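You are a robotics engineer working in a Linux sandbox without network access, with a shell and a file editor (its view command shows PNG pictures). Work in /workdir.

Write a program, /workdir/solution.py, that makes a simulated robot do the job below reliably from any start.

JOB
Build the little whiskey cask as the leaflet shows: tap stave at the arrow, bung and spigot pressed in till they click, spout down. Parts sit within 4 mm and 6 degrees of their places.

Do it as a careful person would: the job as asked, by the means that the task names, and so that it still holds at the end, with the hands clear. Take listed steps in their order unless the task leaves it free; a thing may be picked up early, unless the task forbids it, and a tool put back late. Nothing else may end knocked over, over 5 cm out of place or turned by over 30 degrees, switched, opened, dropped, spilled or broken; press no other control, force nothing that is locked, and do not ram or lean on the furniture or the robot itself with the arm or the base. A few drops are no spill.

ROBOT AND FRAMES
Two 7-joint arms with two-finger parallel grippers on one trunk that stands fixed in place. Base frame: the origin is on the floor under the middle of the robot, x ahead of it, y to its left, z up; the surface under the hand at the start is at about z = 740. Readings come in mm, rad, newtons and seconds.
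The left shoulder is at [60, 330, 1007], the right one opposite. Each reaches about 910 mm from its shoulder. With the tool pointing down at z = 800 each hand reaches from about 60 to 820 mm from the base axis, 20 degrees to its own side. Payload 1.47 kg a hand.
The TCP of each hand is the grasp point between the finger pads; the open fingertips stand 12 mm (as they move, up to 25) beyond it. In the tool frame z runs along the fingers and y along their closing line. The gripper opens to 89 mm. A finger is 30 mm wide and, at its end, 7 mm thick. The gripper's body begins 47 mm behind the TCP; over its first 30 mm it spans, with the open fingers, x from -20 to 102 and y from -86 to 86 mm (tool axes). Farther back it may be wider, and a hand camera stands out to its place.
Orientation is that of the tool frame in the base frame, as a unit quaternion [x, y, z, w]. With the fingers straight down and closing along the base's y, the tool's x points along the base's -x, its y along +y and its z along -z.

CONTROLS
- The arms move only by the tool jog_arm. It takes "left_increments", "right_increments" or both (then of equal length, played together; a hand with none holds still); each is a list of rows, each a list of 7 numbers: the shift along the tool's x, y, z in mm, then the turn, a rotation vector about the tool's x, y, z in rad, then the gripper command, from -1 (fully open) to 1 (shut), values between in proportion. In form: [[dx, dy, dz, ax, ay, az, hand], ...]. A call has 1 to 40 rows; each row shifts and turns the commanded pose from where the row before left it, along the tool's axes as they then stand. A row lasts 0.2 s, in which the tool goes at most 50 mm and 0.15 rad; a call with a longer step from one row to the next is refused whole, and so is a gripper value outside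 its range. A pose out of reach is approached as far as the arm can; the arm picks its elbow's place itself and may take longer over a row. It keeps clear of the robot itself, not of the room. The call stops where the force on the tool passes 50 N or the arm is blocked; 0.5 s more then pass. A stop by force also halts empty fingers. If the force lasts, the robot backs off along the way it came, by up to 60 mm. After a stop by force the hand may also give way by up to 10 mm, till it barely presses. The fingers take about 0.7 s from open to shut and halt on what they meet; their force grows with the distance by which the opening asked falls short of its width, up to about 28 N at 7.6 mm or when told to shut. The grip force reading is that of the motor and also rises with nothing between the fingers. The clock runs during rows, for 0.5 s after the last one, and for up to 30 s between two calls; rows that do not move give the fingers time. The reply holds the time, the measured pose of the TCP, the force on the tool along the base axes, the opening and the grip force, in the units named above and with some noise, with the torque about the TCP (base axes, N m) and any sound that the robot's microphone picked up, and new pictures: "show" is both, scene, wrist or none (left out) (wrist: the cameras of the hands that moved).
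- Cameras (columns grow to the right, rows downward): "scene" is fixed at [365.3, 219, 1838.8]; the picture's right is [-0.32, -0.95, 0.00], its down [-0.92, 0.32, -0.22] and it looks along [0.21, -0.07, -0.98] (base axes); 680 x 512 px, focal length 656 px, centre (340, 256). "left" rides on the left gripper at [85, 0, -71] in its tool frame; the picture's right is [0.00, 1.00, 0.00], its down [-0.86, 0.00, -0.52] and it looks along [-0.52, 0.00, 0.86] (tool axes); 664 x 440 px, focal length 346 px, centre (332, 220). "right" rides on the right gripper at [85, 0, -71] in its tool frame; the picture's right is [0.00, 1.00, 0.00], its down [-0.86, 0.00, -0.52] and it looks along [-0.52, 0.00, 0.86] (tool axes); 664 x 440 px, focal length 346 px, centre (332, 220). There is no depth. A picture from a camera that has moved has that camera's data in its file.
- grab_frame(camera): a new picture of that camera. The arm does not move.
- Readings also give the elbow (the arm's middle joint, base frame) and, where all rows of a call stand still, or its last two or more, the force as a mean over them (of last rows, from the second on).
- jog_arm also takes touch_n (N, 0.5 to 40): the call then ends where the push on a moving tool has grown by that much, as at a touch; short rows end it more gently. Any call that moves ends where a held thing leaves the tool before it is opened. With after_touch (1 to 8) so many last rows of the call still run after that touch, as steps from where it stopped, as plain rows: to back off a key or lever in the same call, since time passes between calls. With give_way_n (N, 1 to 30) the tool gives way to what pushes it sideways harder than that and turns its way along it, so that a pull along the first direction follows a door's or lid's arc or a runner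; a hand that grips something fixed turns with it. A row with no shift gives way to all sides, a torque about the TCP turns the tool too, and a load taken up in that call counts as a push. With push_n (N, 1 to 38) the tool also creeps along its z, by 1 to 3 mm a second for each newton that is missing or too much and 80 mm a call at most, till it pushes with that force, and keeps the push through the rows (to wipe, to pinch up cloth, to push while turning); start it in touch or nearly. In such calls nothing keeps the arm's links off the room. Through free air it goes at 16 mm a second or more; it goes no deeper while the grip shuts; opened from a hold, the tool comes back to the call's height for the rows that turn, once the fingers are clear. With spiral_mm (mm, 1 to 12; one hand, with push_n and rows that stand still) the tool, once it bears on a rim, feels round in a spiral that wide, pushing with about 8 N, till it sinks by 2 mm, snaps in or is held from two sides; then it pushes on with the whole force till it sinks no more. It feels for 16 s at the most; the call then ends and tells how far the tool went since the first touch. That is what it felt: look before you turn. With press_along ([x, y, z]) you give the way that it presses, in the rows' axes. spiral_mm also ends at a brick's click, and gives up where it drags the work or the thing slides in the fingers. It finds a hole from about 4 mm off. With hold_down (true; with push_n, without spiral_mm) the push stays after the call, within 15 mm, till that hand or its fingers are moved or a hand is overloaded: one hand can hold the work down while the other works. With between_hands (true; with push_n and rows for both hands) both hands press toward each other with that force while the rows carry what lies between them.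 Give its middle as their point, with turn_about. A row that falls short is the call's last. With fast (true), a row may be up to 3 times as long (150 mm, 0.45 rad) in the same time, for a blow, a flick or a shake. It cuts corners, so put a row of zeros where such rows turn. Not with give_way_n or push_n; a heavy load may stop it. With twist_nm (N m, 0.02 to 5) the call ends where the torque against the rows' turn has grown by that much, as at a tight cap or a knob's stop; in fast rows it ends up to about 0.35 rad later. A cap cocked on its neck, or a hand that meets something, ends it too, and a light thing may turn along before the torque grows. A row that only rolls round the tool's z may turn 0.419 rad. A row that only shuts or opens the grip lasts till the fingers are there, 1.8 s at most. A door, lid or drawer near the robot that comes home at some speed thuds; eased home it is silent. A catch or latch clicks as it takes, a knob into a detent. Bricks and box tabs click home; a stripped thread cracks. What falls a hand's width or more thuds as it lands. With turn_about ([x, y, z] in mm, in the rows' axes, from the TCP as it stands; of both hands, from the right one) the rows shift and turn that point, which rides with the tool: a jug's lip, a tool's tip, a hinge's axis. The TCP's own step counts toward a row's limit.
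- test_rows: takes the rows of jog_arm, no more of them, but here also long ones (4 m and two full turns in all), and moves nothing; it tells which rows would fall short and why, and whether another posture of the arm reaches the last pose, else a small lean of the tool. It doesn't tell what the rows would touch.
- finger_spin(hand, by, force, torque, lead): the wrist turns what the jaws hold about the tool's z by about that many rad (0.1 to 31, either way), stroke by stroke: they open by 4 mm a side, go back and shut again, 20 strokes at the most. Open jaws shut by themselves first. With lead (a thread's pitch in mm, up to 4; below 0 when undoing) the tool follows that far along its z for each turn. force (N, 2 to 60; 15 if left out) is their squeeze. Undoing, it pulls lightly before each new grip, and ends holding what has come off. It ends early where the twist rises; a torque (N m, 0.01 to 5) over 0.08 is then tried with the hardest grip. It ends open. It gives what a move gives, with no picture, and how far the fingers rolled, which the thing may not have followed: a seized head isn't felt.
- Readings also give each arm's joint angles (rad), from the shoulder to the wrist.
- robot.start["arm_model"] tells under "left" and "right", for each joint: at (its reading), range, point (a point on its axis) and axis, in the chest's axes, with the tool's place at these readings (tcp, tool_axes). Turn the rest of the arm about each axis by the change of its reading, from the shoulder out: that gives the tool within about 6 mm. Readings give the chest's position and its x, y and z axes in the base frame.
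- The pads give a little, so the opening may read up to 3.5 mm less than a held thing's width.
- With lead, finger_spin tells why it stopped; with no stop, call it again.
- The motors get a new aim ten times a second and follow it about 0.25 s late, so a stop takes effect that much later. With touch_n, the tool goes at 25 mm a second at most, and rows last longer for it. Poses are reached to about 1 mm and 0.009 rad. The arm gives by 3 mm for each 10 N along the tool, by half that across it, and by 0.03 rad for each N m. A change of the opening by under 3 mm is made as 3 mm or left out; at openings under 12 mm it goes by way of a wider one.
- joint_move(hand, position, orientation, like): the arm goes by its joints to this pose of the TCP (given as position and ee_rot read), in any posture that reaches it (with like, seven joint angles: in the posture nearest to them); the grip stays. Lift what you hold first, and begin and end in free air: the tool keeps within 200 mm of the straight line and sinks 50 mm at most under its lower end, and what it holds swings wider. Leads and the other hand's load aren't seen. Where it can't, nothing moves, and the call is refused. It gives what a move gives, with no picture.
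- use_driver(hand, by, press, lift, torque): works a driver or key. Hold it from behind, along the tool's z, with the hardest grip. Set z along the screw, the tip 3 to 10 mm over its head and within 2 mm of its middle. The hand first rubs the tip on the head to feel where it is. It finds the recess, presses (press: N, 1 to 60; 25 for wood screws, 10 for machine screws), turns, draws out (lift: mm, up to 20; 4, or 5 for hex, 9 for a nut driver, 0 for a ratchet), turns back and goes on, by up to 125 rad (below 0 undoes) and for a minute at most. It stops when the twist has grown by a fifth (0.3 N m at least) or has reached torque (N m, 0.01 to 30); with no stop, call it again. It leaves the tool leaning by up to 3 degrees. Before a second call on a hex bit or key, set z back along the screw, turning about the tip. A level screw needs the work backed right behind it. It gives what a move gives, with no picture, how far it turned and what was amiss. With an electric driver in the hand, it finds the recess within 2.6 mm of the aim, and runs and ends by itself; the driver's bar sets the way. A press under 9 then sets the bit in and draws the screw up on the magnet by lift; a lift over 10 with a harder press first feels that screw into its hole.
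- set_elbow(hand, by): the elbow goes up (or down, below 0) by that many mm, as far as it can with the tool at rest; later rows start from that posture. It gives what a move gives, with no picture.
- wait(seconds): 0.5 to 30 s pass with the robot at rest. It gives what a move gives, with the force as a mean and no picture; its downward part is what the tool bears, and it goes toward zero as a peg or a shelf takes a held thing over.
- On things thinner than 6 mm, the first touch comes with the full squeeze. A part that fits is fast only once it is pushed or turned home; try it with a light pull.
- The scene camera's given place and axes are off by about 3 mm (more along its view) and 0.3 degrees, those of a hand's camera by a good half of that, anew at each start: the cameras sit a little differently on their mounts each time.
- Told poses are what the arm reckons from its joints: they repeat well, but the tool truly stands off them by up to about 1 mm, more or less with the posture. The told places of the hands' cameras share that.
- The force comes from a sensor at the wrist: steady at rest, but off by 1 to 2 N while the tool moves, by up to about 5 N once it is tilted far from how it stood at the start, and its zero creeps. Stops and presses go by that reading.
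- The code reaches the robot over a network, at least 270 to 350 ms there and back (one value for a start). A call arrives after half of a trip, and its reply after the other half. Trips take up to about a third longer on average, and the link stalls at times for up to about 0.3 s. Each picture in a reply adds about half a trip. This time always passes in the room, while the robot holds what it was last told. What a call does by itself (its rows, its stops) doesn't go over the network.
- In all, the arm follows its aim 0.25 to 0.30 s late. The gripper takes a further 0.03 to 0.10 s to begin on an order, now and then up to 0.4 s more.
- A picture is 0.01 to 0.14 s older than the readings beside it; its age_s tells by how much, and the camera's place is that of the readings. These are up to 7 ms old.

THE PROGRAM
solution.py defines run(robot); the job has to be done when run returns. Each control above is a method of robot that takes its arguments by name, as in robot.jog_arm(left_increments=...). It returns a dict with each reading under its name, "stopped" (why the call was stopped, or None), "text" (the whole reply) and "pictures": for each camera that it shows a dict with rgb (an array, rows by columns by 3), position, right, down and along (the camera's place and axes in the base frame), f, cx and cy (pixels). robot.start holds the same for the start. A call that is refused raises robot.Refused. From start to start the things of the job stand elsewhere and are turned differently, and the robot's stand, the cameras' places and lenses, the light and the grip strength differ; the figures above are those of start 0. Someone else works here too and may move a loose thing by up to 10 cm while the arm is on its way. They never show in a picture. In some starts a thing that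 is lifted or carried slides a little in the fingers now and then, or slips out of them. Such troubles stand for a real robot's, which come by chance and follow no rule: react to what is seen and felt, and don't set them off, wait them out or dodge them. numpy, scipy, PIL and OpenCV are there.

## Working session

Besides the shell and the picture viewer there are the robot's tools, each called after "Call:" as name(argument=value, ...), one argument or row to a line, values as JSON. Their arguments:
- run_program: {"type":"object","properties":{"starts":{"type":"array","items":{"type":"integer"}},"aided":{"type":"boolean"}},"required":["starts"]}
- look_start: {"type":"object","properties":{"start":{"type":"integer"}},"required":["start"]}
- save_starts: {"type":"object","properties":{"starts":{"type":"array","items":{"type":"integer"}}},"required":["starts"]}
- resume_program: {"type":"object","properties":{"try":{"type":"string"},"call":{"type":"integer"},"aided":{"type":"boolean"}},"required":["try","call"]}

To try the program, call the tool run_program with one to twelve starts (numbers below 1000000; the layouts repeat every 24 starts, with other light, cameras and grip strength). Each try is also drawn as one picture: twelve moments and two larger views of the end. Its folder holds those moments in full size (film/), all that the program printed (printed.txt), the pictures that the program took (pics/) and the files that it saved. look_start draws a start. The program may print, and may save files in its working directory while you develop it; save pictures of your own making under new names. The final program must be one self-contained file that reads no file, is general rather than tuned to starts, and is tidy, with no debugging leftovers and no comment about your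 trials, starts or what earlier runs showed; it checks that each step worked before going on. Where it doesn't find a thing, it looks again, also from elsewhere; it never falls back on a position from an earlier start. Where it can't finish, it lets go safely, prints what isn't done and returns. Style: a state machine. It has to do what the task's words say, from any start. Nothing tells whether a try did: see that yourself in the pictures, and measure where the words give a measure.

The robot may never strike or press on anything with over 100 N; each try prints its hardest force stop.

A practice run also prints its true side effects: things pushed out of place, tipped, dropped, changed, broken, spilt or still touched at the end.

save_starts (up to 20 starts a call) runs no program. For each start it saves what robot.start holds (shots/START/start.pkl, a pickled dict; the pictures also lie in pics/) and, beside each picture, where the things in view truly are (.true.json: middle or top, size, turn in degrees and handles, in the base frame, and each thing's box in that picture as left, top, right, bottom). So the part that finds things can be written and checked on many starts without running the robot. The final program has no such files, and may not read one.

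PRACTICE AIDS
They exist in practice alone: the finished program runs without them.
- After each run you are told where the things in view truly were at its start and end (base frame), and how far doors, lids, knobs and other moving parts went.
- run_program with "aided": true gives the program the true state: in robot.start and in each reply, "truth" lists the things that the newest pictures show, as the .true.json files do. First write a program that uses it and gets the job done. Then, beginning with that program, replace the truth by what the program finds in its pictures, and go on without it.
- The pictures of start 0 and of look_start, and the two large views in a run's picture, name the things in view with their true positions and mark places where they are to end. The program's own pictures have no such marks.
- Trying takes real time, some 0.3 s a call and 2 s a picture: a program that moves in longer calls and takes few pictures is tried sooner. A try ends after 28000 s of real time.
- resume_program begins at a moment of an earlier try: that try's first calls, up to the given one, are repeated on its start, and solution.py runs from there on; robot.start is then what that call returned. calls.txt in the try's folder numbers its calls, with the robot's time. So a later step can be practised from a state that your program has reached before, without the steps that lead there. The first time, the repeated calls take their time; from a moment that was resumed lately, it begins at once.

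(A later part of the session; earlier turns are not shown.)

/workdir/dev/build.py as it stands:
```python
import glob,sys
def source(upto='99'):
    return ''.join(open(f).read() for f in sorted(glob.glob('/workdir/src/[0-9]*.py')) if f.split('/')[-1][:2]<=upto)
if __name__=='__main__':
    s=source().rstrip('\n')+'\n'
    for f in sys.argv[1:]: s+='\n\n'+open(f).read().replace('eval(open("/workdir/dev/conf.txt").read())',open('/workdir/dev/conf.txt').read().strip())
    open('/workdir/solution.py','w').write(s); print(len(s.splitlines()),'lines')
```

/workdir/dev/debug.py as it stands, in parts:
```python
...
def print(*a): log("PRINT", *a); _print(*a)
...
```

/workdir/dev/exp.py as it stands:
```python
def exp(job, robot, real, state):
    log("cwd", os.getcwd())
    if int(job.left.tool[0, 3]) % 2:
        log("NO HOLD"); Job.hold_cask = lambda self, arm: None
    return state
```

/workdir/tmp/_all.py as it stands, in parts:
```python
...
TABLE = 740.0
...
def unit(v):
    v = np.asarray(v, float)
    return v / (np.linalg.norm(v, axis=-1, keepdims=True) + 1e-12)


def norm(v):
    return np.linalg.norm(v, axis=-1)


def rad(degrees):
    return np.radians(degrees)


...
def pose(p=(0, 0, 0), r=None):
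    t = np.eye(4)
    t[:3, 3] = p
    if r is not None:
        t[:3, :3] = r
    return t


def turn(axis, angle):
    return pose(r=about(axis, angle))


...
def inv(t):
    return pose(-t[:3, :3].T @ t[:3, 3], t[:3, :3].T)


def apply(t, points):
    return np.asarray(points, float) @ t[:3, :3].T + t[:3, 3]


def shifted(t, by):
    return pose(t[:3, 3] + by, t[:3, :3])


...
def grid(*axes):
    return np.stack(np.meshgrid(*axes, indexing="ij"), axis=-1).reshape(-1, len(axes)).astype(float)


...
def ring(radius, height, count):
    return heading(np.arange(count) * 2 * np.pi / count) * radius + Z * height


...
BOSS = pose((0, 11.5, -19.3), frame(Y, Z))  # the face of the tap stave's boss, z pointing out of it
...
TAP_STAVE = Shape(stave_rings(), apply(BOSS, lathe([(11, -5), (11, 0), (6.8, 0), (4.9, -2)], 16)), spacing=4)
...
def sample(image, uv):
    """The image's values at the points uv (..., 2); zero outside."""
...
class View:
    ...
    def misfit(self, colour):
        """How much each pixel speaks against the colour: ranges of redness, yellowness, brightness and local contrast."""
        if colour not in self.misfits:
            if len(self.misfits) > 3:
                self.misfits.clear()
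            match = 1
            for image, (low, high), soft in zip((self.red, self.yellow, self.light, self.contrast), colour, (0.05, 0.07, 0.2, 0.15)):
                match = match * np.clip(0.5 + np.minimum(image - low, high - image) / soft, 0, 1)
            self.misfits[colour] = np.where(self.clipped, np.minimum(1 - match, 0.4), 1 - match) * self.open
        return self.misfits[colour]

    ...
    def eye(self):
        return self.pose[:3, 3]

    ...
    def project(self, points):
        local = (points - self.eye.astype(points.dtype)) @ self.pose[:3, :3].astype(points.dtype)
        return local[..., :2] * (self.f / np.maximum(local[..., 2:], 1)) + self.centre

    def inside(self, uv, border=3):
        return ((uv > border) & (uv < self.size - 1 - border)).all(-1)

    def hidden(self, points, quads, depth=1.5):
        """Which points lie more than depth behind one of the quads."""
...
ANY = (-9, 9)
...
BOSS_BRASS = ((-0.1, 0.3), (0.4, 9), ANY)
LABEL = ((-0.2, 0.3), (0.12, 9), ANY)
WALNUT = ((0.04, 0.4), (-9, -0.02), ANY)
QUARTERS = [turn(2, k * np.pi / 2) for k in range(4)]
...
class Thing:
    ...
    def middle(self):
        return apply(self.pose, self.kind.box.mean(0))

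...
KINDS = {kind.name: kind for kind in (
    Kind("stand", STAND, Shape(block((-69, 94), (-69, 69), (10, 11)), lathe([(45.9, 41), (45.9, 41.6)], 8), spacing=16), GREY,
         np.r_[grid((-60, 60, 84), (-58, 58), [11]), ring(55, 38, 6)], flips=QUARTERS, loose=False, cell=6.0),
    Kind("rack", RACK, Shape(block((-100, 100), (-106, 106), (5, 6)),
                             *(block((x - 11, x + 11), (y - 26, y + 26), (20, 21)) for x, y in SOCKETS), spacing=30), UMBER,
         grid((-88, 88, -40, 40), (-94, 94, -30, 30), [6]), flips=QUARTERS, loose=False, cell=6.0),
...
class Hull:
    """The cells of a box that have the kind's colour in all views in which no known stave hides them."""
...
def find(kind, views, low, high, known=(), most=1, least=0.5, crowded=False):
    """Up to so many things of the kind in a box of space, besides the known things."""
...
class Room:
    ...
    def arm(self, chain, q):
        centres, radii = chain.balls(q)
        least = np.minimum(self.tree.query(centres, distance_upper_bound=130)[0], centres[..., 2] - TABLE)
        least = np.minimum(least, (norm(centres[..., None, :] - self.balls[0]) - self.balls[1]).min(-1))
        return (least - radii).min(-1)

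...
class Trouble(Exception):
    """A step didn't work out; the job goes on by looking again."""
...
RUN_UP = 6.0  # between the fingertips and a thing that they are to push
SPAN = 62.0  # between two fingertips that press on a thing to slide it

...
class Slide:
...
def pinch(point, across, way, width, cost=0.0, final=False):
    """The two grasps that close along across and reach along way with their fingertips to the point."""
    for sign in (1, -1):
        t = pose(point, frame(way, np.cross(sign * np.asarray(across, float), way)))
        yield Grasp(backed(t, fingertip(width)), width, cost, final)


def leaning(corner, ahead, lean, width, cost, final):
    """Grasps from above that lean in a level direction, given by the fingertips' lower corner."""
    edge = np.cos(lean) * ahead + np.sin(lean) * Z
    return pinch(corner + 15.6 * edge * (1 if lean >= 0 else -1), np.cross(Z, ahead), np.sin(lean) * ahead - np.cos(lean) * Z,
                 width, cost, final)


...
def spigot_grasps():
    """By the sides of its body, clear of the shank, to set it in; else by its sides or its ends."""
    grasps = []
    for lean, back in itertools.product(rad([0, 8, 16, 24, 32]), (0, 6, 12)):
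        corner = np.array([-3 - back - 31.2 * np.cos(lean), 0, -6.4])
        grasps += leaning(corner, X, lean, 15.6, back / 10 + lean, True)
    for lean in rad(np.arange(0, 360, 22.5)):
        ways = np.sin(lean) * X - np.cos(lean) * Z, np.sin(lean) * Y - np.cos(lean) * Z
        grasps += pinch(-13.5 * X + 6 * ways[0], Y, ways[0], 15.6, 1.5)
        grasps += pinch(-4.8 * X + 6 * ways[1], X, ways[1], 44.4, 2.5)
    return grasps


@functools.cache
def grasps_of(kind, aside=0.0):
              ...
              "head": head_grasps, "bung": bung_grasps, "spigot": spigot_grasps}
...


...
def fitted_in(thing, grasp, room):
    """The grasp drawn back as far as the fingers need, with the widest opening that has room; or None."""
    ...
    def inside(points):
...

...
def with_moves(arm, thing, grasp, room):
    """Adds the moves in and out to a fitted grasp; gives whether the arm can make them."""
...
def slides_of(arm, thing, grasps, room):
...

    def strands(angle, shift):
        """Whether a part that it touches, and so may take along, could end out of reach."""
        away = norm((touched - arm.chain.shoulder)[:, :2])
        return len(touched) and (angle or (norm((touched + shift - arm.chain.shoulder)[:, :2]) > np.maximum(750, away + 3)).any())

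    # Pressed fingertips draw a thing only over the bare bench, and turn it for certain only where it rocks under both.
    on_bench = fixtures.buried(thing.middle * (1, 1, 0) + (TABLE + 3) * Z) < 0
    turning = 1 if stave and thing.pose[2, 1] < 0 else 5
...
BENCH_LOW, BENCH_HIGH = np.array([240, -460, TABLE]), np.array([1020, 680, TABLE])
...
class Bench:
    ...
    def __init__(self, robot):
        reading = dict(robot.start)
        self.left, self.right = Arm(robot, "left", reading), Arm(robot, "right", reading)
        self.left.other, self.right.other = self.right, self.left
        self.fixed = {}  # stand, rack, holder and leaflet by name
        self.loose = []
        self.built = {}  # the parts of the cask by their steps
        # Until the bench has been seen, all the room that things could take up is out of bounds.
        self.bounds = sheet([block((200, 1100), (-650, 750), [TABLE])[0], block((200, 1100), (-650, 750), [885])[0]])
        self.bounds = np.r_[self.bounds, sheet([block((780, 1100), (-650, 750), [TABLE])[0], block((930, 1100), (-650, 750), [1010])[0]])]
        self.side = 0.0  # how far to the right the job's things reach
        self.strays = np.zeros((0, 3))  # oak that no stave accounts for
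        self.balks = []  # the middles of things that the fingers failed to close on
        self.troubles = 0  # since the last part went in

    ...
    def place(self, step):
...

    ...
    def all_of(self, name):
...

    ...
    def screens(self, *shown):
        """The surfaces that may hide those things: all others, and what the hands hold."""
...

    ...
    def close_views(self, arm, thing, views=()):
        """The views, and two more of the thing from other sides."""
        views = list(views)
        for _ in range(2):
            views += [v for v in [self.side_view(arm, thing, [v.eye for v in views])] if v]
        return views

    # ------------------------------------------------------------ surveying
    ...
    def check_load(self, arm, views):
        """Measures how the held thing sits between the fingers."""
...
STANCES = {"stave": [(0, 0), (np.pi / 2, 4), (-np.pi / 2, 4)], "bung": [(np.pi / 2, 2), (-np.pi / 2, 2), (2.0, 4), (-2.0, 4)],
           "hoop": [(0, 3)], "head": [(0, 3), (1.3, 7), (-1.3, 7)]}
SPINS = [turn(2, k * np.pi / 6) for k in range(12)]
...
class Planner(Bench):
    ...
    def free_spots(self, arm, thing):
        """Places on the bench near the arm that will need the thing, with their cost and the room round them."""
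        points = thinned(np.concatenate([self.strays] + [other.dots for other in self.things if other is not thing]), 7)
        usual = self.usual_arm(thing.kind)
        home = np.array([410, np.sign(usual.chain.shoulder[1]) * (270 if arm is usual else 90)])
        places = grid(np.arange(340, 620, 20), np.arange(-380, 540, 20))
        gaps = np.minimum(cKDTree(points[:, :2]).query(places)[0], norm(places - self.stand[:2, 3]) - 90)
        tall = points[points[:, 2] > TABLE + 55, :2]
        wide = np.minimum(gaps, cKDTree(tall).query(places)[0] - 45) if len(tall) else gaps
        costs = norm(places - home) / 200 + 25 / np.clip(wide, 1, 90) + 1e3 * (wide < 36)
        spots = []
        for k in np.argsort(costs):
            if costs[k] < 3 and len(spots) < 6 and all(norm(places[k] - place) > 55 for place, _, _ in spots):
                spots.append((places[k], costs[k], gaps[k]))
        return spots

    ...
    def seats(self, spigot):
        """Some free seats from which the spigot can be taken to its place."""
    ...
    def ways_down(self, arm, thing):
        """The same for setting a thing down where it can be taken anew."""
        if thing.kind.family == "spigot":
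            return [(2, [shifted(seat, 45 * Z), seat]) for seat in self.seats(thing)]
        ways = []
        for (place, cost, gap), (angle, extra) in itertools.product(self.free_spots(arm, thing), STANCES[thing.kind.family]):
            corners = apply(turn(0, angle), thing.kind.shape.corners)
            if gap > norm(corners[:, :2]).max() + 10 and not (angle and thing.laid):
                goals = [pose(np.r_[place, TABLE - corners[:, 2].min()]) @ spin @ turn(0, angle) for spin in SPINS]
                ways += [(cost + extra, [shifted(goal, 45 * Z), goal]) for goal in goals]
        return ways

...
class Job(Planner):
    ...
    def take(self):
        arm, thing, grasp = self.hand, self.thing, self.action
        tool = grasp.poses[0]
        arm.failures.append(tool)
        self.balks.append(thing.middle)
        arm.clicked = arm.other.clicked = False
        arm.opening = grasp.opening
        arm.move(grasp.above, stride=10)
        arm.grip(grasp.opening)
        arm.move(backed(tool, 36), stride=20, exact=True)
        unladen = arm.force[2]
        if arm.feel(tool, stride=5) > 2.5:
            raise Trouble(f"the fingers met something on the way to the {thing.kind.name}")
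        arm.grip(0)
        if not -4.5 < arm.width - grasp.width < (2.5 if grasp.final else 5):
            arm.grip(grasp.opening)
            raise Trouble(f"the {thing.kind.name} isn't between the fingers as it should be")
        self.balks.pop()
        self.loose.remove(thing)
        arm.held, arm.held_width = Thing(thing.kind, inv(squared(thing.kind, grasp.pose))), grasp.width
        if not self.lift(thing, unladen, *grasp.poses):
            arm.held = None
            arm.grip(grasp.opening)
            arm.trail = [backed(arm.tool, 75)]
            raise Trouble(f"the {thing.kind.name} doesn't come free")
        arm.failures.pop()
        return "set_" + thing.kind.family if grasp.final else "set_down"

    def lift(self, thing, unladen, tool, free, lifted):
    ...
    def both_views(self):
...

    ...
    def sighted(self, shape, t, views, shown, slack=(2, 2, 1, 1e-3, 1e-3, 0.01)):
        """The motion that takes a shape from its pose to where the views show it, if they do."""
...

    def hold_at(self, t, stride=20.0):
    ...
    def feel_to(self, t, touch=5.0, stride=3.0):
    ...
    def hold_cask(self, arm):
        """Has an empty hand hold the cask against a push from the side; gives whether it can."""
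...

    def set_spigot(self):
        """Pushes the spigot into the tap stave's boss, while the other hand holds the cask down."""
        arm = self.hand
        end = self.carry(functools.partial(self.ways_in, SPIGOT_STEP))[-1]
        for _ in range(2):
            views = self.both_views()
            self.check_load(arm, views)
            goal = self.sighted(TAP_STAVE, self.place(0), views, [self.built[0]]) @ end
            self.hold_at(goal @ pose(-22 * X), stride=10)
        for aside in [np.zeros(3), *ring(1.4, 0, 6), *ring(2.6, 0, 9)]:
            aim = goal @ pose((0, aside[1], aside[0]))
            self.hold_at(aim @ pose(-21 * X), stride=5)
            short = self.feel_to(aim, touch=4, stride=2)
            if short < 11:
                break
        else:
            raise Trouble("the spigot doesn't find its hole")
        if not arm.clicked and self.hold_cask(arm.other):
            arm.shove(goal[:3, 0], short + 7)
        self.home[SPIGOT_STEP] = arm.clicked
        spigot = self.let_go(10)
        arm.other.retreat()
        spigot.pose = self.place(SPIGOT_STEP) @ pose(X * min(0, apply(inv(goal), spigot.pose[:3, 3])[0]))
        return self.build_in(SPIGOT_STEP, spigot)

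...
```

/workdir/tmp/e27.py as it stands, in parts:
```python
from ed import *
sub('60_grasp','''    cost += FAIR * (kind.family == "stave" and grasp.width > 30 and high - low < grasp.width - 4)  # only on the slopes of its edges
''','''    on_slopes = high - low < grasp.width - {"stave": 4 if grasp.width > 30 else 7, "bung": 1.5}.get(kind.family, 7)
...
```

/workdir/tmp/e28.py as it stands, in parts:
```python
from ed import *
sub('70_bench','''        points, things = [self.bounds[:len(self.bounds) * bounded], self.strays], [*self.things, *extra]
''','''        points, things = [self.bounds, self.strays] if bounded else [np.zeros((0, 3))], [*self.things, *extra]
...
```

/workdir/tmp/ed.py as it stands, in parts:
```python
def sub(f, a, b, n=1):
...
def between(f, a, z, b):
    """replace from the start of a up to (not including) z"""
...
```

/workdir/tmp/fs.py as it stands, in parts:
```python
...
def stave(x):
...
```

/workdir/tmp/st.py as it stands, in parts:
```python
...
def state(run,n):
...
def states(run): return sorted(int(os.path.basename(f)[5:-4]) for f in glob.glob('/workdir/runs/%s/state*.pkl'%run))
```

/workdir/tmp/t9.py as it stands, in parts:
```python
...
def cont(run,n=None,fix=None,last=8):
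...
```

```bash
cd /workdir; cat > tmp/e29.py <<'E'
from ed import *
sub('60_grasp','''    """By the sides of its body, clear of the shank, to set it in; else by its sides or its ends."""''',
'''    """By the sides of its body, clear of the shank, to set it in; else by its sides, its ends or, lying, the ends of its handle."""''')
sub('60_grasp','''        grasps += pinch(-4.8 * X + 6 * ways[1], X, ways[1], 44.4, 2.5)
''','''        grasps += pinch(-4.8 * X + 6 * ways[1], X, ways[1], 44.4, 2.5)
    for lean, ahead, height in itertools.product(rad([24, 32, 40]), (Y, -Y), (9.5, 11.5)):
        corner = -15.4 * X + (6.2 - 31.2 * np.cos(lean)) * ahead + (height + 14 * np.tan(lean) - 31.2 * np.sin(lean)) * Z
        grasps += leaning(corner, ahead, lean, 21.8, 2 - lean, False)
''')
sub('60_grasp','''    def strands(angle, shift):
        """Whether a part that it touches, and so may take along, could end out of reach."""
        away = norm((touched - arm.chain.shoulder)[:, :2])
        return len(touched) and (angle or (norm((touched + shift - arm.chain.shoulder)[:, :2]) > np.maximum(750, away + 3)).any())
''','''    def strands(angle, shift):
        """Whether it could end near the bench's edges, or a part that it touches, and so may take along, out of reach."""
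        (x, y), away = thing.middle[:2], norm((touched - arm.chain.shoulder)[:, :2])
        if x + shift[0] < min(x, FRONTMOST) or y + shift[1] > max(y, LEFTMOST):
            return True
        return len(touched) and (angle or (norm((touched + shift - arm.chain.shoulder)[:, :2]) > np.maximum(750, away + 3)).any())
''')
sub('60_grasp','''SPAN = 62.0 ''','''FRONTMOST, LEFTMOST = 340, 530  # things are put no nearer to the bench's edges
SPAN = 62.0 ''')
sub('75_plan','places = grid(np.arange(340, 620, 20), np.arange(-380, 540, 20))','places = grid(np.arange(FRONTMOST, 620, 20), np.arange(-380, LEFTMOST, 20))')
sub('75_plan','''"head": [(0, 3), (1.3, 7), (-1.3, 7)]}''','''"head": [(0, 3), (1.3, 7), (-1.3, 7)], "spigot": [(np.pi / 2, 7), (-np.pi / 2, 7)]}''')
sub('75_plan','''        if thing.kind.family == "spigot":
            return [(2, [shifted(seat, 45 * Z), seat]) for seat in self.seats(thing)]
        ways = []
''','''        ways = [(2, [shifted(seat, 45 * Z), seat]) for seat in self.seats(thing)] if thing.kind.family == "spigot" else []
''')
between('80_job','''        for _ in range(2):
            views = self.both_views()
            self.check_load(arm, views)
            goal = self.sighted(TAP_STAVE''','''        if not arm.clicked and self.hold_cask(arm.other):''','''        goal = self.line_up_spigot(end)
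        for aside in 0.8 * X + np.r_[[np.zeros(3)], ring(1.4, 0, 6), ring(2.6, 0, 9)]:
            self.hold_at(goal @ pose(-22 * X), stride=10)
            goal = self.line_up_spigot(end)
            aim = goal @ pose((0, aside[1], aside[0]))
            self.hold_at(aim @ pose(-21 * X), stride=5)
            short = self.feel_to(aim, touch=4, stride=2)
            if short < 11:
                break
        else:
            raise Trouble("the spigot doesn't find its hole")
''')
sub('80_job','''    def set_spigot(self):''','''    def line_up_spigot(self, end):
        """Measures how the spigot is held, and gives its end pose as both cameras see the tap stave."""
        views = self.both_views()
        self.check_load(self.hand, views)
        return self.sighted(TAP_STAVE, self.place(0), views, [self.built[0]]) @ end

    def set_spigot(self):''')
sub('80_job','''        self.balks.pop()
''','')
sub('80_job','''        arm.failures.pop()
        return "set_"''','''        arm.failures.pop()
        self.balks.pop()
        return "set_"''')
sub('70_bench','# the middles of things that the fingers failed to close on','# the middles of things at which taking hold went wrong')
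E
cd tmp; python3 e29.py; cd ..; python3 dev/build.py dev/debug.py; cd tmp; timeout 300 python3 t17.py | cut -c1-200 | sed 's/np.float64//g' | tail -42 | grep -v "slack -"
```

```text
2930 lines
      [460. 320.] [-0.   -0.77 -0.64] slack 233 body -18.4 fing 1.0 0.33340524105649894
      [460. 320.] [ 0.38 -0.66 -0.64] slack 359 body -18.4 fing 1.0 0.628796675432997
      [460. 320.] [ 0.66 -0.38 -0.64] slack 449 body -18.4 fing 1.0 1.6230670847886193
      [460. 320.] [ 0.77 -0.   -0.64] slack 460 body -18.4 fing 1.0 3.1714724983505183
      [460. 320.] [ 0.66  0.38 -0.64] slack 464 body -18.4 fing 1.0 2.072296986394934
      [460. 320.] [ 0.38  0.66 -0.64] slack 378 body -18.4 fing 1.0 0.6183611506446139
      [460. 320.] [ 0.   -0.77  0.64] slack 38 body -176.9 fing -42.6 inf
      [460. 320.] [ 0.38 -0.66  0.64] slack 132 body -176.9 fing -42.6 inf
      [460. 320.] [ 0.66 -0.38  0.64] slack 203 body -176.9 fing -42.6 inf
      [460. 320.] [ 0.77 -0.    0.64] slack 224 body -176.9 fing -42.6 inf
      [460. 320.] [0.66 0.38 0.64] slack 186 body -176.9 fing -42.6 inf
      [460. 320.] [0.38 0.66 0.64] slack 107 body -176.9 fing -42.6 inf
      [460. 320.] [0.   0.77 0.64] slack 13 body -176.9 fing -42.6 inf
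      [340. 280.] [ 0.    0.77 -0.64] slack 302 body -18.4 fing 1.0 0.21536345736307225
      [340. 280.] [-0.38  0.66 -0.64] slack 216 body -18.4 fing 1.0 0.11728372450814081
      [340. 280.] [-0.66  0.38 -0.64] slack 165 body -18.4 fing 1.0 0.056150668033992934
      [340. 280.] [-0.77  0.   -0.64] slack 154 body -18.4 fing 1.0 0.05977005040439426
      [340. 280.] [-0.66 -0.38 -0.64] slack 185 body -18.4 fing 1.0 0.11493206464775178
      [340. 280.] [-0.38 -0.66 -0.64] slack 254 body -18.4 fing 1.0 0.20135975180830745
      [340. 280.] [-0.   -0.77 -0.64] slack 353 body -18.4 fing 1.0 0.3489539193609783
      [340. 280.] [ 0.38 -0.66 -0.64] slack 475 body -18.4 fing 1.0 2.1510855136459544
      [340. 280.] [ 0.66 -0.38 -0.64] slack 554 body -18.4 fing 1.0 5.947661070348287
      [340. 280.] [ 0.77 -0.   -0.64] slack 547 body -18.4 fing 1.0 inf
      [340. 280.] [ 0.66  0.38 -0.64] slack 535 body -18.4 fing 1.0 inf
      [340. 280.] [ 0.38  0.66 -0.64] slack 416 body -18.4 fing 1.0 0.9022336762356165
      [340. 280.] [ 0.   -0.77  0.64] slack 111 body -176.9 fing -42.6 inf
      [340. 280.] [ 0.38 -0.66  0.64] slack 181 body -176.9 fing -42.6 inf
      [340. 280.] [ 0.66 -0.38  0.64] slack 227 body -176.9 fing -42.6 inf
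      [340. 280.] [ 0.77 -0.    0.64] slack 230 body -176.9 fing -42.6 inf
      [340. 280.] [0.66 0.38 0.64] slack 190 body -176.9 fing -42.6 inf
      [340. 280.] [0.38 0.66 0.64] slack 122 body -176.9 fing -42.6 inf
      [340. 280.] [0.   0.77 0.64] slack 48 body -176.9 fing -42.6 inf
      [340. 280.] [-0.38 -0.66  0.64] slack 36 body -176.9 fing -42.6 inf
```

```bash
cd /workdir/tmp; cat > t18.py <<'E'
from t9 import *
run='027_start440'
j,st=state(run,929);thing=j.all_of('spigot')[0];arm=j.left
room=j.room(arm,[thing],alone=True)
for g in grasps_of(thing.kind)[-24:]:
    tool=thing.pose@g.pose
    if tool[2,2]>=-0.25: continue
    f=fitted_in(thing,g,room)
    print('way',g.pose[:3,2].round(2),'camup',tool[2,0]>0,g.pose[:3,3].round(1),'fit',f and (round(f.cost,1),round(f.width,1),f.pose[:3,3].round(1)),'moves',f and with_moves(arm,thing,f,room))
def setter(p,spin,side):
    def fix(j):
        t=j.all_of('spigot')[0];t.pose=pose((*p,TABLE+7.8))@turn(2,spin)@turn(0,side*np.pi/2)
    return fix
cont(run,929,last=14)
for spin in (0,1.57,3.14,4.7): cont(run,929,setter((480,170),spin,1),last=14)
E
timeout 500 python3 t18.py | cut -c1-300 | sed 's/np.float64//g'
```

```text
way [ 0.   -0.41 -0.91] camup True [-15.4  18.2  32.2] fit ((3.2), (21.8), array([-15.4,  18.2,  32.2])) moves False
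way [ 0.   -0.41 -0.91] camup False [-15.4  18.2  32.2] fit ((3.2), (21.8), array([-15.4,  18.2,  32.2])) moves False
way [ 0.   -0.41 -0.91] camup True [-15.4  18.2  34.2] fit ((3.7), (21.8), array([-15.4,  18.2,  34.2])) moves False
way [ 0.   -0.41 -0.91] camup False [-15.4  18.2  34.2] fit ((3.7), (21.8), array([-15.4,  18.2,  34.2])) moves False
way [ 0.   -0.53 -0.85] camup True [-15.4  20.2  31.1] fit ((3.4), (21.8), array([-15.4,  20.2,  31.1])) moves False
way [ 0.   -0.53 -0.85] camup False [-15.4  20.2  31.1] fit ((3.4), (21.8), array([-15.4,  20.2,  31.1])) moves False
way [ 0.   -0.53 -0.85] camup True [-15.4  20.2  33.1] fit ((3.9), (21.8), array([-15.4,  20.2,  33.1])) moves False
way [ 0.   -0.53 -0.85] camup False [-15.4  20.2  33.1] fit ((3.9), (21.8), array([-15.4,  20.2,  33.1])) moves False
way [ 0.   -0.64 -0.77] camup True [-15.4  21.8  30.3] fit ((3.8), (21.8), array([-15.4,  21.8,  30.3])) moves False
way [ 0.   -0.64 -0.77] camup False [-15.4  21.8  30.3] fit ((3.8), (21.8), array([-15.4,  21.8,  30.3])) moves False
way [ 0.   -0.64 -0.77] camup True [-15.4  21.8  32.3] fit ((5.0), (21.3), array([-15.4,  21.8,  32.3])) moves False
way [ 0.   -0.64 -0.77] camup False [-15.4  21.8  32.3] fit ((5.0), (21.3), array([-15.4,  21.8,  32.3])) moves False
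440 ~11.6[667, 468] ~6.2[415, 281] !2.3[571, 272] | built 14 18s
440 ~6.4[475, 171] !2.3[571, 272] | built 14 13s
440 ~11.7[479, 165] ~6.2[415, 281] !2.3[571, 272] | built 14 17s
440 ~6.3[485, 169] !2.3[571, 272] | built 14 12s
440 ~7.5[481, 175] !2.3[571, 272] | built 14 13s
```

```bash
cd /workdir/tmp; sed -n 118,165p ../dev/debug.py; cat > t19.py <<'E'
import os;os.environ['SEE']='1'
from st import *
run='027_start444'
for n,a,b in ((703,704,728),(743,744,767)):
    j,st=state(run,n);V=views(run,a,b)
    f=find(KINDS['bung'],V,np.maximum(BENCH_LOW,(0,-250,0)),BENCH_HIGH+190*Z,j.things,3,0.15)
    print(len(V),[(t.middle.round().tolist(),round(t.score,2),round(np.degrees(t.tilt))) for t in f])
    h=Hull(KINDS['bung'],V,np.maximum(BENCH_LOW,(0,-250,0)),BENCH_HIGH+190*Z,j.things);print(len(h.points),(norm(h.points-(740,-17,757))<20).sum())
ims=[]
for v in V:
    c=v.project(np.array([[740,-17,757.]]))[0].astype(int)
    if 30<c[0]<634 and 30<c[1]<410: ims.append(cv2.resize(v.rgb[c[1]-30:c[1]+30,c[0]-30:c[0]+30],None,fx=3,fy=3,interpolation=cv2.INTER_CUBIC))
cv2.imwrite('a.png',np.hstack(ims)[...,::-1])
E
timeout 300 python3 t19.py
```

```text
def dump(job, state):
    pack = lambda t: (t.kind.name, t.pose, t.score)
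    d = {k: getattr(job, k) for k in KEEP}; d["bounds"] = None; d["hand"] = job.hand.side; d["final"] = getattr(job.action, "final", None); d["reading"] = {k: v for k, v in job.left.reading.items() if k not in ("pictures", "truth", "heard")}
    arms = {a.side: (a.camera, a.mount, a.post, a.aim, a.opening, a.held and pack(a.held), a.held_width) for a in (job.left, job.right)}
    pickle.dump((state, DBG["calls"], d, arms, [pack(t) for t in job.fixed.values()], [pack(t) for t in job.loose], {k: pack(t) for k, t in job.built.items()}), open("state%04d.pkl" % DBG["calls"], "wb"))
def restore(job, name):
    state, DBG["calls"], d, arms, fixed, loose, built = pickle.load(open(name, "rb"))
    un = lambda p: Thing(KINDS[p[0]], p[1], p[2])
    job.left.reading.update(d.pop("reading")); job.hand = getattr(job, d.pop("hand")); job.action = Grasp(SAME, 0, 0, d.pop("final"))
    if "home" not in d: d["home"] = {12: d.pop("bung_home"), 13: 13 in built}
    job.__dict__.update(d); job.fixed = {p[0]: un(p) for p in fixed}; job.loose = [un(p) for p in loose]; job.built = {k: un(p) for k, p in built.items()}
    job.set_bounds()
    for a in (job.left, job.right):
        a.camera, a.mount, a.post, a.aim, a.opening, held, a.held_width = arms[a.side]; a.held = held and un(held)
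    return state
def run(robot):
    start = robot.start
    if start["t"] < 0.1: CONF["resume"] = None
    if isinstance(CONF.get("resume"), list):
        files = ["/workdir/runs/%s/state%04d.pkl" % r for r in CONF["resume"]]
        CONF["resume"] = min(files, key=lambda f: abs(pickle.load(open(f, "rb"))[2]["reading"]["t"] - start["t"]))
        log("RESUME", CONF["resume"], start["t"])
    real = dict(start)
    if CONF.get("resume"):
        robot.start = start = {**pickle.load(open(CONF["resume"], "rb"))[2]["reading"], "pictures": {s: dict(position=np.zeros(3), along=Z, right=X) for s in ("left", "right")}}
    job, state = Job(Spy(robot)), "survey"
    if CONF.get("resume"): state = restore(job, CONF["resume"]); state = CONF.get("state", state)
    steps = 0
    try:
        if CONF.get("exp"):
            exec(open("/workdir/dev/exp.py").read(), globals()); state = exp(job, robot, real, state) or "done"
        while state != "done" and steps < CONF.get("steps", 9999) and state != CONF.get("until") and len(job.built) < CONF.get("built", 99) and job.troubles < CONF.get("troubles", 99):
            if state not in ("approach", "take", "slide") and job.calibrated: dump(job, state)
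            log("STATE", state, "built", len(job.built), "real %.0f" % (time.time() - DBG["t0"]))
            state = job.step(state); steps += 1
        dump(job, state)
    except Exception:
        log(traceback.format_exc()); _print(traceback.format_exc()[-500:])
    log("END", state, "built", len(job.built), "real %.0f" % (time.time() - DBG["t0"]))
    _print("END", state, "built", len(job.built), "calls", DBG["calls"])
11 [([744.0, -20.0, 754.0], np.float64(0.21), 74)]
679 146
11 [([590.0, 313.0, 856.0], np.float64(0.23), 118)]
863 59
```

View /workdir/tmp/a.png

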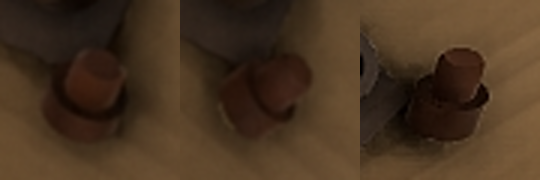

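```bash
cd /workdir/tmp; sed -n 197,281p ../src/30_find.py; sed -n 110,137p ../src/30_find.py | cut -c1-170; cat > t19.py <<'E'
import os;os.environ['SEE']='1'
from st import *
run='027_start444'
def lumps(points,size,most=4):
    out=[]
    while len(points)>3 and len(out)<most:
        n=cKDTree(points).query_ball_point(points,size/2,return_length=True);p=points[n.argmax()];out.append((p.round().tolist(),int(n.max())));points=points[norm(points-p)>size]
    return out
for n,a,b in ((703,1,24),(703,704,728),(743,744,767),(743,782,805)):
    j,st=state(run,n);V=views(run,a,b);k=KINDS['bung']
    if a==1: j,st=state(run,states(run)[0])
    h=Hull(k,V,np.maximum(BENCH_LOW,(0,-250,0)),BENCH_HIGH+190*Z,j.things);L=lumps(h.points,k.size);print(L)
    c=np.array([740,-17,757.])
    f=find(k,V,np.maximum(c-40,BENCH_LOW),c+40,j.things,1,0.15,True)
    print(len(V),[(t.middle.round().tolist(),round(t.score,2),round(np.degrees(t.tilt))) for t in f])
E
timeout 300 python3 t19.py
```

```text
def seed_poses(kind, hull, random, count):
    """Random poses whose cores lie in the hull."""
    rests = kind.rests[random.integers(len(kind.rests), size=count)]
    r = about(2, random.uniform(-np.pi, np.pi, count)) @ rests[:, :3, :3]
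    free = random.random(count) < 0.7 * kind.loose
    r[free] = Rotation.from_rotvec(random.normal(size=(free.sum(), 3)) * random.choice([0.15, 0.5, 1.5], (free.sum(), 1))
                                   ).as_matrix() @ r[free]
    r = r.astype(np.float32)
    p = hull.points[random.integers(len(hull.points), size=count)] + random.uniform(-0.5, 0.5, (count, 3)) * kind.cell
    p -= np.einsum("nij,nj->ni", r, kind.core[random.integers(len(kind.core), size=count)])
    p[~free, 2] = TABLE + rests[~free, 2, 3]
    lack = np.zeros(count)
    for k, point in enumerate(kind.core):
        lack += 1 - hull.at(p + r @ point)
        keep = lack < 0.7 + (0.2 if kind.loose else 0.55) * k
        p, r, lack = p[keep], r[keep], lack[keep]
    return p.astype(np.float32), r, -lack


def merit(kind, p, r, views):
    """How well each of many poses matches the views, by rough outline and colour."""
    if len(p) > 1500:
        return np.concatenate([merit(kind, p[k:k + 1500], r[k:k + 1500], views) for k in range(0, len(p), 1500)])
    rough = kind.rough
    level = np.sum(rough.normals * rough.points, axis=2)[:, None]
    turned = r.transpose(0, 2, 1)
    points = p[:, None] + rough.points.astype(np.float32) @ turned
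    ahead = points + rough.tangents.astype(np.float32) @ turned
    core = p[:, None] + kind.core @ turned
    edge, shown, misfit, seen = np.zeros((4, len(p)))
    for v in views:
        values = sample(cv2.merge([v.misfit(kind.colour), v.open]), v.project(core)).sum(1)
        misfit += values[:, 0]
        seen += values[:, 1]
        k = np.flatnonzero(values[:, 1] > 1)
        facing = np.einsum("nj,nji->ni", v.eye - p[k], r[k]) @ rough.normals.transpose(0, 2, 1) > level
        i, j = np.nonzero((facing[0] != facing[1]) & rough.convex)
        uv = v.project(points[k[i], j])
        along = v.project(ahead[k[i], j]) - uv
        weights = rough.weights[j] * sample(v.open, uv) * norm(along)
        uv[:, 1] += v.size[1] * (np.round(bearing(along) * 8 / np.pi) % 8)
        edge += np.bincount(k[i], weights * sample(v.nearness, uv) / 255, len(p))
        shown += np.bincount(k[i], weights, len(p))
    sunk = np.maximum(0, TABLE - 3 - points[..., 2].min(1))
    return edge / (shown + 10) - 0.8 * (misfit + 1) / (seen + 1) - 0.03 * sunk


def best_apart(p, scores, cell, each, most):
    """The indices of the best scores, with at most so many in each cell of space."""
    order = np.argsort(-scores)
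    keys = np.floor(p[order] / cell).astype(np.int64) @ (1, 4099, 4099 ** 2)
    by_cell = np.argsort(keys, kind="stable")
    rank = np.empty(len(p), int)
    rank[by_cell] = np.arange(len(p)) - np.searchsorted(keys[by_cell], keys[by_cell])
    return order[rank < each][:most]


def likely_poses(kind, views, hull, random, most):
    """The poses that a random search and some hill climbing leave over, best first."""
    count = int(np.clip(len(hull.points) * 100, 6e4, 5e5))
    p, r, scores = (np.concatenate(parts) for parts in zip(*(seed_poses(kind, hull, random, count // 6) for _ in range(6))))
    if not len(p):
        return []
    k = best_apart(p, scores, kind.size / 10, 40, 8000)
    p, r, scores = p[k], r[k], merit(kind, p[k], r[k], views)
    freedom = np.array([1, 1, 1, 1, 1, 1] if kind.loose else [1, 1, 0, 0, 0, 1])
    for reach, kept in zip((4, 4, 3, 3, 2, 2, 1.5, 1.5, 1, 1), (300, 200, 150, 120, 100, 80, 70, 60, 60, 60)):
        k = best_apart(p, scores, kind.size / 8, 4, kept)
        p, r, scores = p[k], r[k], scores[k]
        steps = random.normal(size=(len(p), 14, 6)) * freedom * (random.random((len(p), 14, 6)) < 0.5)
        steps *= reach * min(1, kind.size / 70) * np.r_[1, 1, 1, [3 / kind.size] * 3]
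        steps[:, 0] = 0
        p = (p[:, None] + steps[..., :3]).reshape(-1, 3).astype(np.float32)
        r = (Rotation.from_rotvec(steps[..., 3:].reshape(-1, 3)).as_matrix() @ np.repeat(r, 14, 0)).astype(np.float32)
        scores = merit(kind, p, r, views)
        k = scores.reshape(-1, 14).argmax(1) + 14 * np.arange(len(p) // 14)
        p, r, scores = p[k], r[k], scores[k]
    poses = []
    for k in np.argsort(-scores):
        t = pose(p[k], Rotation.from_matrix(r[k]).as_matrix())
        if len(poses) < most and all(gap(kind, t, other) > kind.size / 15 for other in poses):
            poses.append(t)
    return poses


KINDS = {kind.name: kind for kind in (
    Kind("stand", STAND, Shape(block((-69, 94), (-69, 69), (10, 11)), lathe([(45.9, 41), (45.9, 41.6)], 8), spacing=16), GREY,
         np.r_[grid((-60, 60, 84), (-58, 58), [11]), ring(55, 38, 6)], flips=QUARTERS, loose=False, cell=6.0),
    Kind("rack", RACK, Shape(block((-100, 100), (-106, 106), (5, 6)),
                             *(block((x - 11, x + 11), (y - 26, y + 26), (20, 21)) for x, y in SOCKETS), spacing=30), UMBER,
         grid((-88, 88, -40, 40), (-94, 94, -30, 30), [6]), flips=QUARTERS, loose=False, cell=6.0),
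    Kind("holder", HOLDER, Shape(block((-29.5, 29.5), (-49.5, 49.5), (4, 5)), lathe([(8.5, 21), (8.5, 22)], 8) - 28 * Y, spacing=10),
         UMBER, grid((-23, 23), (-43, 43, 0), [5]), flips=(SAME, turn(2, np.pi)), loose=False),
    Kind("leaflet", LEAFLET, LEAFLET, PAPER,
         [(-96 + 0.581 * (z - 4), y, z) for z in (9, 70, 130) for y in (-204, 204, 0)],
         flips=[pose(by * Y) for by in range(-108, 109, 9)], loose=False, cell=6.0),
    stave_kind("oak stave", STAVE),
    stave_kind("tap stave", TAP_STAVE),
    hoop_kind("iron hoop", 60.5, IRON),
    hoop_kind("copper hoop", 57.8, COPPER),
    hoop_kind("brass hoop", 55.2, BRASS),
    Kind("head", HEAD, Shape(lathe([(52.4, 9), (52.4, 14), (15.9, 14), (15.9, 28.3), (8, 28.3), (8, 25)], 12), spacing=27), PALE_OAK,
         np.r_[ring(43, 11, 8), ring(13, 12, 3)], rests=[SAME, pose(28.3 * Z, about(0, np.pi))], flips=(SAME, pose(22 * Z) @ turn(0, np.pi))),
    Kind("bung", BUNG, Shape(lathe([(7.4, -13.5), (7.4, 0), (11.7, 0), (11.7, 14)], 8), spacing=7), WALNUT,
         np.r_[ring(8, 4, 3), ring(-8, 10, 3)],
         rests=[pose(11.7 * Z, about(0, np.pi / 2)), pose(15 * Z, about(0, np.pi)), pose(22 * Z)],
         flips=(SAME, turn(0, np.pi), pose(14 * Z) @ turn(0, np.pi)), cell=2.5),
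    Kind("spigot", SPIGOT, Shape(block((-27, 0), (-7.3, 7.3), (-7.2, 7.2)), block((0, 17), (-3.6, 3.6), (-3.6, 3.6)),
                                 block((-26, -5), (-2.7, 2.7), (14, 21)), spacing=7), BRASS,
         [(-22, 0, 0), (12, 0, 0), (-5, 4, -2), (-5, -4, -2), (-20, 4, -2), (-20, -4, -2)],
         rests=[pose(35 * Z), pose(7.8 * Z, about(0, np.pi / 2)), pose(7.8 * Z, about(0, -np.pi / 2))],
         flips=[turn(0, k * np.pi / 2) for k in range(4)], cell=2.5),
)}
[([718.0, 280.0, 778.0], 198), ([732.0, -10.0, 768.0], 116), ([568.0, 302.0, 762.0], 113), ([640.0, 342.0, 755.0], 111)]
11 []
[([735.0, -15.0, 762.0], 155), ([772.0, 18.0, 760.0], 48), ([642.0, 338.0, 745.0], 43), ([660.0, 270.0, 752.0], 42)]
11 [([742.0, -9.0, 760.0], np.float64(0.19), 104)]
[([580.0, 315.0, 862.0], 115), ([562.0, 375.0, 748.0], 68), ([655.0, 375.0, 742.0], 60), ([730.0, -15.0, 758.0], 55)]
11 []
[([732.0, -12.0, 760.0], 158), ([775.0, 18.0, 755.0], 78), ([575.0, 310.0, 755.0], 43), ([645.0, 338.0, 760.0], 42)]
11 [([741.0, -18.0, 772.0], np.float64(0.17), 112)]
```

```bash
cd /workdir/tmp; cat > t21.py <<'E'
import os;os.environ['SEE']='1'
from st import *
def stats(run,a,b,B,label):
    R=[]
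    for v in views(run,a,b):
        uv=v.project(B.core)
        if v.inside(uv).all() and sample(v.open,uv).min()>0.5 and norm(v.eye-B.middle)<520:
            R.append([np.median(sample(x,uv)) for x in (v.red,v.yellow,v.light)]+[*v.bench[:2],np.mean(sample(v.misfit(WALNUT),uv))])
    print(label,'red,yellow,light,bench,misfit',np.array(R).round(2).tolist())
run='027_start444'
n=[n for n in states(run) if 915<n<925][0];j,st=state(run,n);B=j.all_of('bung')[0]
stats(run,704,728,B,run)
for run in ('027_start437','027_start438','027_start439','027_start440','027_start442','027_start443','027_start445','027_start446','027_start447','027_start450','027_start455'):
    j,st=state(run,states(run)[0]);B=j.all_of('bung')
    R=[]
    for v in views(run,1,24):
        uv=v.project(B[0].core)
        if v.inside(uv).all() and sample(v.open,uv).min()>0.5 and norm(v.eye-B[0].middle)<480:
            R.append([np.median(sample(x,uv)) for x in (v.red,v.yellow,v.light)]+[np.mean(sample(v.misfit(WALNUT),uv))])
    R=np.array(R);print(run[-3:],'%.2f'%B[0].score,'red',R[:,0].round(2),'yel',R[:,1].round(2),'light %.2f'%np.median(R[:,2]),'mis %.2f'%R[:,3].mean())
E
timeout 300 python3 t21.py | cut -c1-260
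```

```text
027_start444 red,yellow,light,bench,misfit [[0.23999999463558197, 0.05000000074505806, 0.3199999928474426, 0.2800000011920929, 0.4399999976158142, 0.8500000238418579], [0.2800000011920929, 0.05999999865889549, 0.25999999046325684, 0.28999999165534973, 0.439999
437 0.71 red [0.17 0.15 0.13 0.16] yel [-0.13 -0.14 -0.16 -0.14] light 0.42 mis 0.01
438 0.66 red [0.25 0.24 0.22 0.2  0.21] yel [-0.03 -0.08 -0.08 -0.06 -0.09] light 0.45 mis 0.15
439 0.70 red [0.17 0.18 0.12 0.17 0.13] yel [-0.1  -0.09 -0.16 -0.16 -0.17] light 0.48 mis 0.07
440 0.72 red [0.18 0.19 0.19 0.13] yel [-0.06 -0.13 -0.12 -0.12] light 0.46 mis 0.30
442 0.73 red [0.21 0.15 0.23 0.21 0.1 ] yel [-0.05 -0.14 -0.05 -0.1  -0.15] light 0.35 mis 0.13
443 0.65 red [0.1  0.1  0.09 0.07] yel [-0.17 -0.2  -0.13 -0.18] light 0.48 mis 0.10
445 0.74 red [0.2  0.17 0.2  0.23 0.16] yel [-0.1  -0.15 -0.16 -0.15 -0.18] light 0.40 mis 0.10
446 0.65 red [0.12 0.11 0.11] yel [-0.2  -0.19 -0.13] light 0.46 mis 0.04
447 0.76 red [0.15 0.16 0.13] yel [-0.07 -0.16 -0.16] light 0.46 mis 0.08
450 0.70 red [0.24 0.24 0.22 0.19 0.22] yel [-0.08 -0.12 -0.14 -0.18 -0.11] light 0.36 mis 0.06
455 0.75 red [0.19 0.16 0.22 0.21] yel [-0.08 -0.17 -0.11 -0.12] light 0.47 mis 0.16
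```

```bash
cd /workdir; cat > tmp/e30.py <<'E'
from ed import *
sub('20_view','''        """How much each pixel speaks against the colour: ranges of redness, yellowness, brightness and local contrast."""''',
'''        """How much each pixel speaks against the colour: ranges of red, yellow, light, local contrast, and red beyond yellow."""''')
sub('20_view','''            match = 1
            for image, (low, high), soft in zip((self.red, self.yellow, self.light, self.contrast), colour, (0.05, 0.07, 0.2, 0.15)):
''','''            match, images = 1, (self.red, self.yellow, self.light, self.contrast, self.red - self.yellow)
            for image, (low, high), soft in zip(images, colour, (0.05, 0.07, 0.2, 0.15, 0.07)):
''')
E
cd tmp; python3 e30.py; cd ..; python3 dev/build.py dev/debug.py; cd tmp; cat > t22.py <<'E'
import os;os.environ['SEE']='1'
from st import *
k=KINDS['bung']
C=[WALNUT,((0.04,0.45),(-9,0.12),ANY,ANY,(0.12,9))]
def test(run,a,b,things,true):
    V=views(run,a,b);s=run[1:3]+':'+run[-3:]
    for c in C:
        k.colour=c;t0=time.time();f=find(k,V,np.maximum(BENCH_LOW,(0,-250,0)),BENCH_HIGH+60*Z,things,1,0.25)
        s+=' | '+(('%.2f err %.0f'%(f[0].score,norm(f[0].middle-true))) if f else 'none')+' %.1fs'%(time.time()-t0)
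    print(s,flush=True)
if sys.argv[1]=='a':
    run='027_start444';j,_=state(run,703);j0,_=state(run,states(run)[0])
    test(run,1,24,[t for t in j0.things if t.kind.family!='stave'],np.array([740,-17,757]))
    for a,b in ((704,728),(744,767),(782,805),(820,843)): test(run,a,b,j.things,np.array([740,-17,757]))
for run in sorted(os.listdir('../runs')):
    if run[:3]==('027' if sys.argv[1]=='a' else '026') and run[-3:]!='444':
        j,_=state(run,states(run)[0]);B=j.all_of('bung')
        if B: test(run,1,24,[t for t in j.things if t is not B[0] and t.kind.family!='stave'],B[0].middle)
E
(timeout 550 python3 t22.py a > o1.txt 2>&1 &  timeout 550 python3 t22.py b > o2.txt 2>&1; wait); cut -c1-120 o1.txt o2.txt
```

```text
2930 lines
27:444 | 0.30 err 286 10.4s | 0.62 err 3 4.7s
27:444 | none 6.6s | 0.70 err 2 4.7s
27:444 | none 2.8s | 0.70 err 2 4.3s
27:444 | none 4.5s | 0.73 err 1 3.8s
27:444 | none 4.0s | 0.73 err 2 8.0s
27:437 | 0.62 err 3 9.3s | 0.62 err 3 5.5s
27:438 | 0.52 err 3 6.4s | 0.56 err 3 8.3s
27:439 | 0.63 err 3 7.3s | 0.63 err 2 6.8s
27:440 | 0.41 err 2 6.7s | 0.58 err 2 6.5s
27:442 | 0.66 err 1 5.9s | 0.77 err 1 5.6s
27:443 | 0.54 err 2 8.1s | 0.59 err 2 4.4s
27:445 | 0.67 err 1 3.6s | 0.69 err 1 6.6s
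27:446 | 0.49 err 3 7.1s | 0.49 err 3 4.7s
27:447 | 0.56 err 1 5.5s | 0.59 err 1 3.9s
27:450 | 0.58 err 1 3.8s | 0.64 err 1 3.7s
27:455 | 0.65 err 1 4.2s | 0.69 err 1 3.4s
26:408 | 0.46 err 3 7.7s | 0.57 err 3 5.2s
26:409 | 0.57 err 22 3.7s | 0.58 err 22 6.0s
26:410 | 0.58 err 0 8.5s | 0.62 err 0 6.4s
26:411 | 0.58 err 2 6.5s | 0.59 err 2 9.3s
26:412 | 0.52 err 2 9.5s | 0.53 err 2 5.0s
26:417 | 0.52 err 1 7.1s | 0.54 err 1 8.3s
26:426 | 0.65 err 0 7.4s | 0.66 err 0 5.9s
26:427 | 0.63 err 2 5.8s | 0.68 err 2 3.7s
26:428 | 0.52 err 2 6.0s | 0.58 err 2 5.7s
26:429 | 0.68 err 0 6.4s | 0.70 err 2 6.4s
26:430 | 0.56 err 2 8.5s | 0.57 err 1 5.4s
26:431 | 0.63 err 2 9.3s | 0.67 err 2 6.5s
```

```bash
cd /workdir; python3 - <<'E'
import sys;sys.path.insert(0,'tmp')
from ed import *
sub('30_find','WALNUT = ((0.04, 0.4), (-9, -0.02), ANY)','WALNUT = ((0.04, 0.45), (-9, 0.12), ANY, ANY, (0.12, 9))')
E
python3 dev/build.py dev/debug.py; grep -E "^\[(37|60|83|106)\] +(oak|tap) stave" runs/027_start439/log.txt | grep -E "\[46[0-9]\. 3[56]" | cut -c1-100; cd tmp; cat > t23.py <<'E'
import os;os.environ['SEE']='1'
from st import *
run='027_start439'
ims=[]
for n,a,b in ((37,1,37),(60,38,60),(83,61,83),(106,84,106)):
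    n=min(states(run),key=lambda k:abs(k-n));j,st=state(run,n);V=views(run,a,b)
    S=min(j.all_of('stave'),key=lambda t:norm(t.middle-(463,362,808)));print(n,S.kind.name,S.middle.round(),S.pose[:3,1].round(2),S.pose[:3,2].round(2),'%.2f'%S.score)
    points=apply(S.pose@BOSS,ring(8.8,0.5,10));row=[]
    for v in V:
        f=unit(apply(inv(S.pose@BOSS),v.eye))[2];u=v.project(points[~v.hidden(points,j.screens(S))])
        c=v.project(points).mean(0).astype(int)
        if f>0 and v.inside(v.project(points)).all():
            print('   ',v.eye.round(),'facing %.2f seen %.1f brass %.1f'%(f,sample(v.open,u).sum(),sample(v.open-v.misfit(BOSS_BRASS),u).sum()))
            if 30<c[0]<634 and 30<c[1]<410: ims.append(cv2.resize(v.rgb[c[1]-30:c[1]+30,c[0]-30:c[0]+30],None,fx=3,fy=3,interpolation=cv2.INTER_CUBIC))
ims=(ims+[0*ims[0]]*10)[:10]
cv2.imwrite('a.png',np.vstack([np.hstack(ims[:5]),np.hstack(ims[5:])])[...,::-1])
E
timeout 300 python3 t23.py | cut -c1-150
```

```text
2930 lines
[37]    oak stave 0.67 [464. 362. 808.] tilt 10
[60]    oak stave 0.67 [464. 362. 808.] tilt 10
[83]    oak stave 0.66 [464. 361. 808.] tilt 10
[106]    tap stave 0.66 [463. 361. 807.] tilt 9
37 oak stave [464. 362. 808.] [-0.95 -0.26 -0.17] [-0.17 -0.03  0.99] 0.67
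    [ 389.  169. 1110.] facing 0.15 seen 10.0 brass 0.7
    [492. -11. 960.] facing 0.08 seen 0.0 brass 0.0Traceback (most recent call last):
  File "/workdir/tmp/t23.py", line 7, in <module>
    S=min(j.all_of('stave'),key=lambda t:norm(t.middle-(463,362,808)));print(n,S.kind.name,S.middle.round(),S.pose[:3,1].round(2),S.pose[:3,2].round(2),'%.2f'%S.score)
ValueError: min() iterable argument is empty
```

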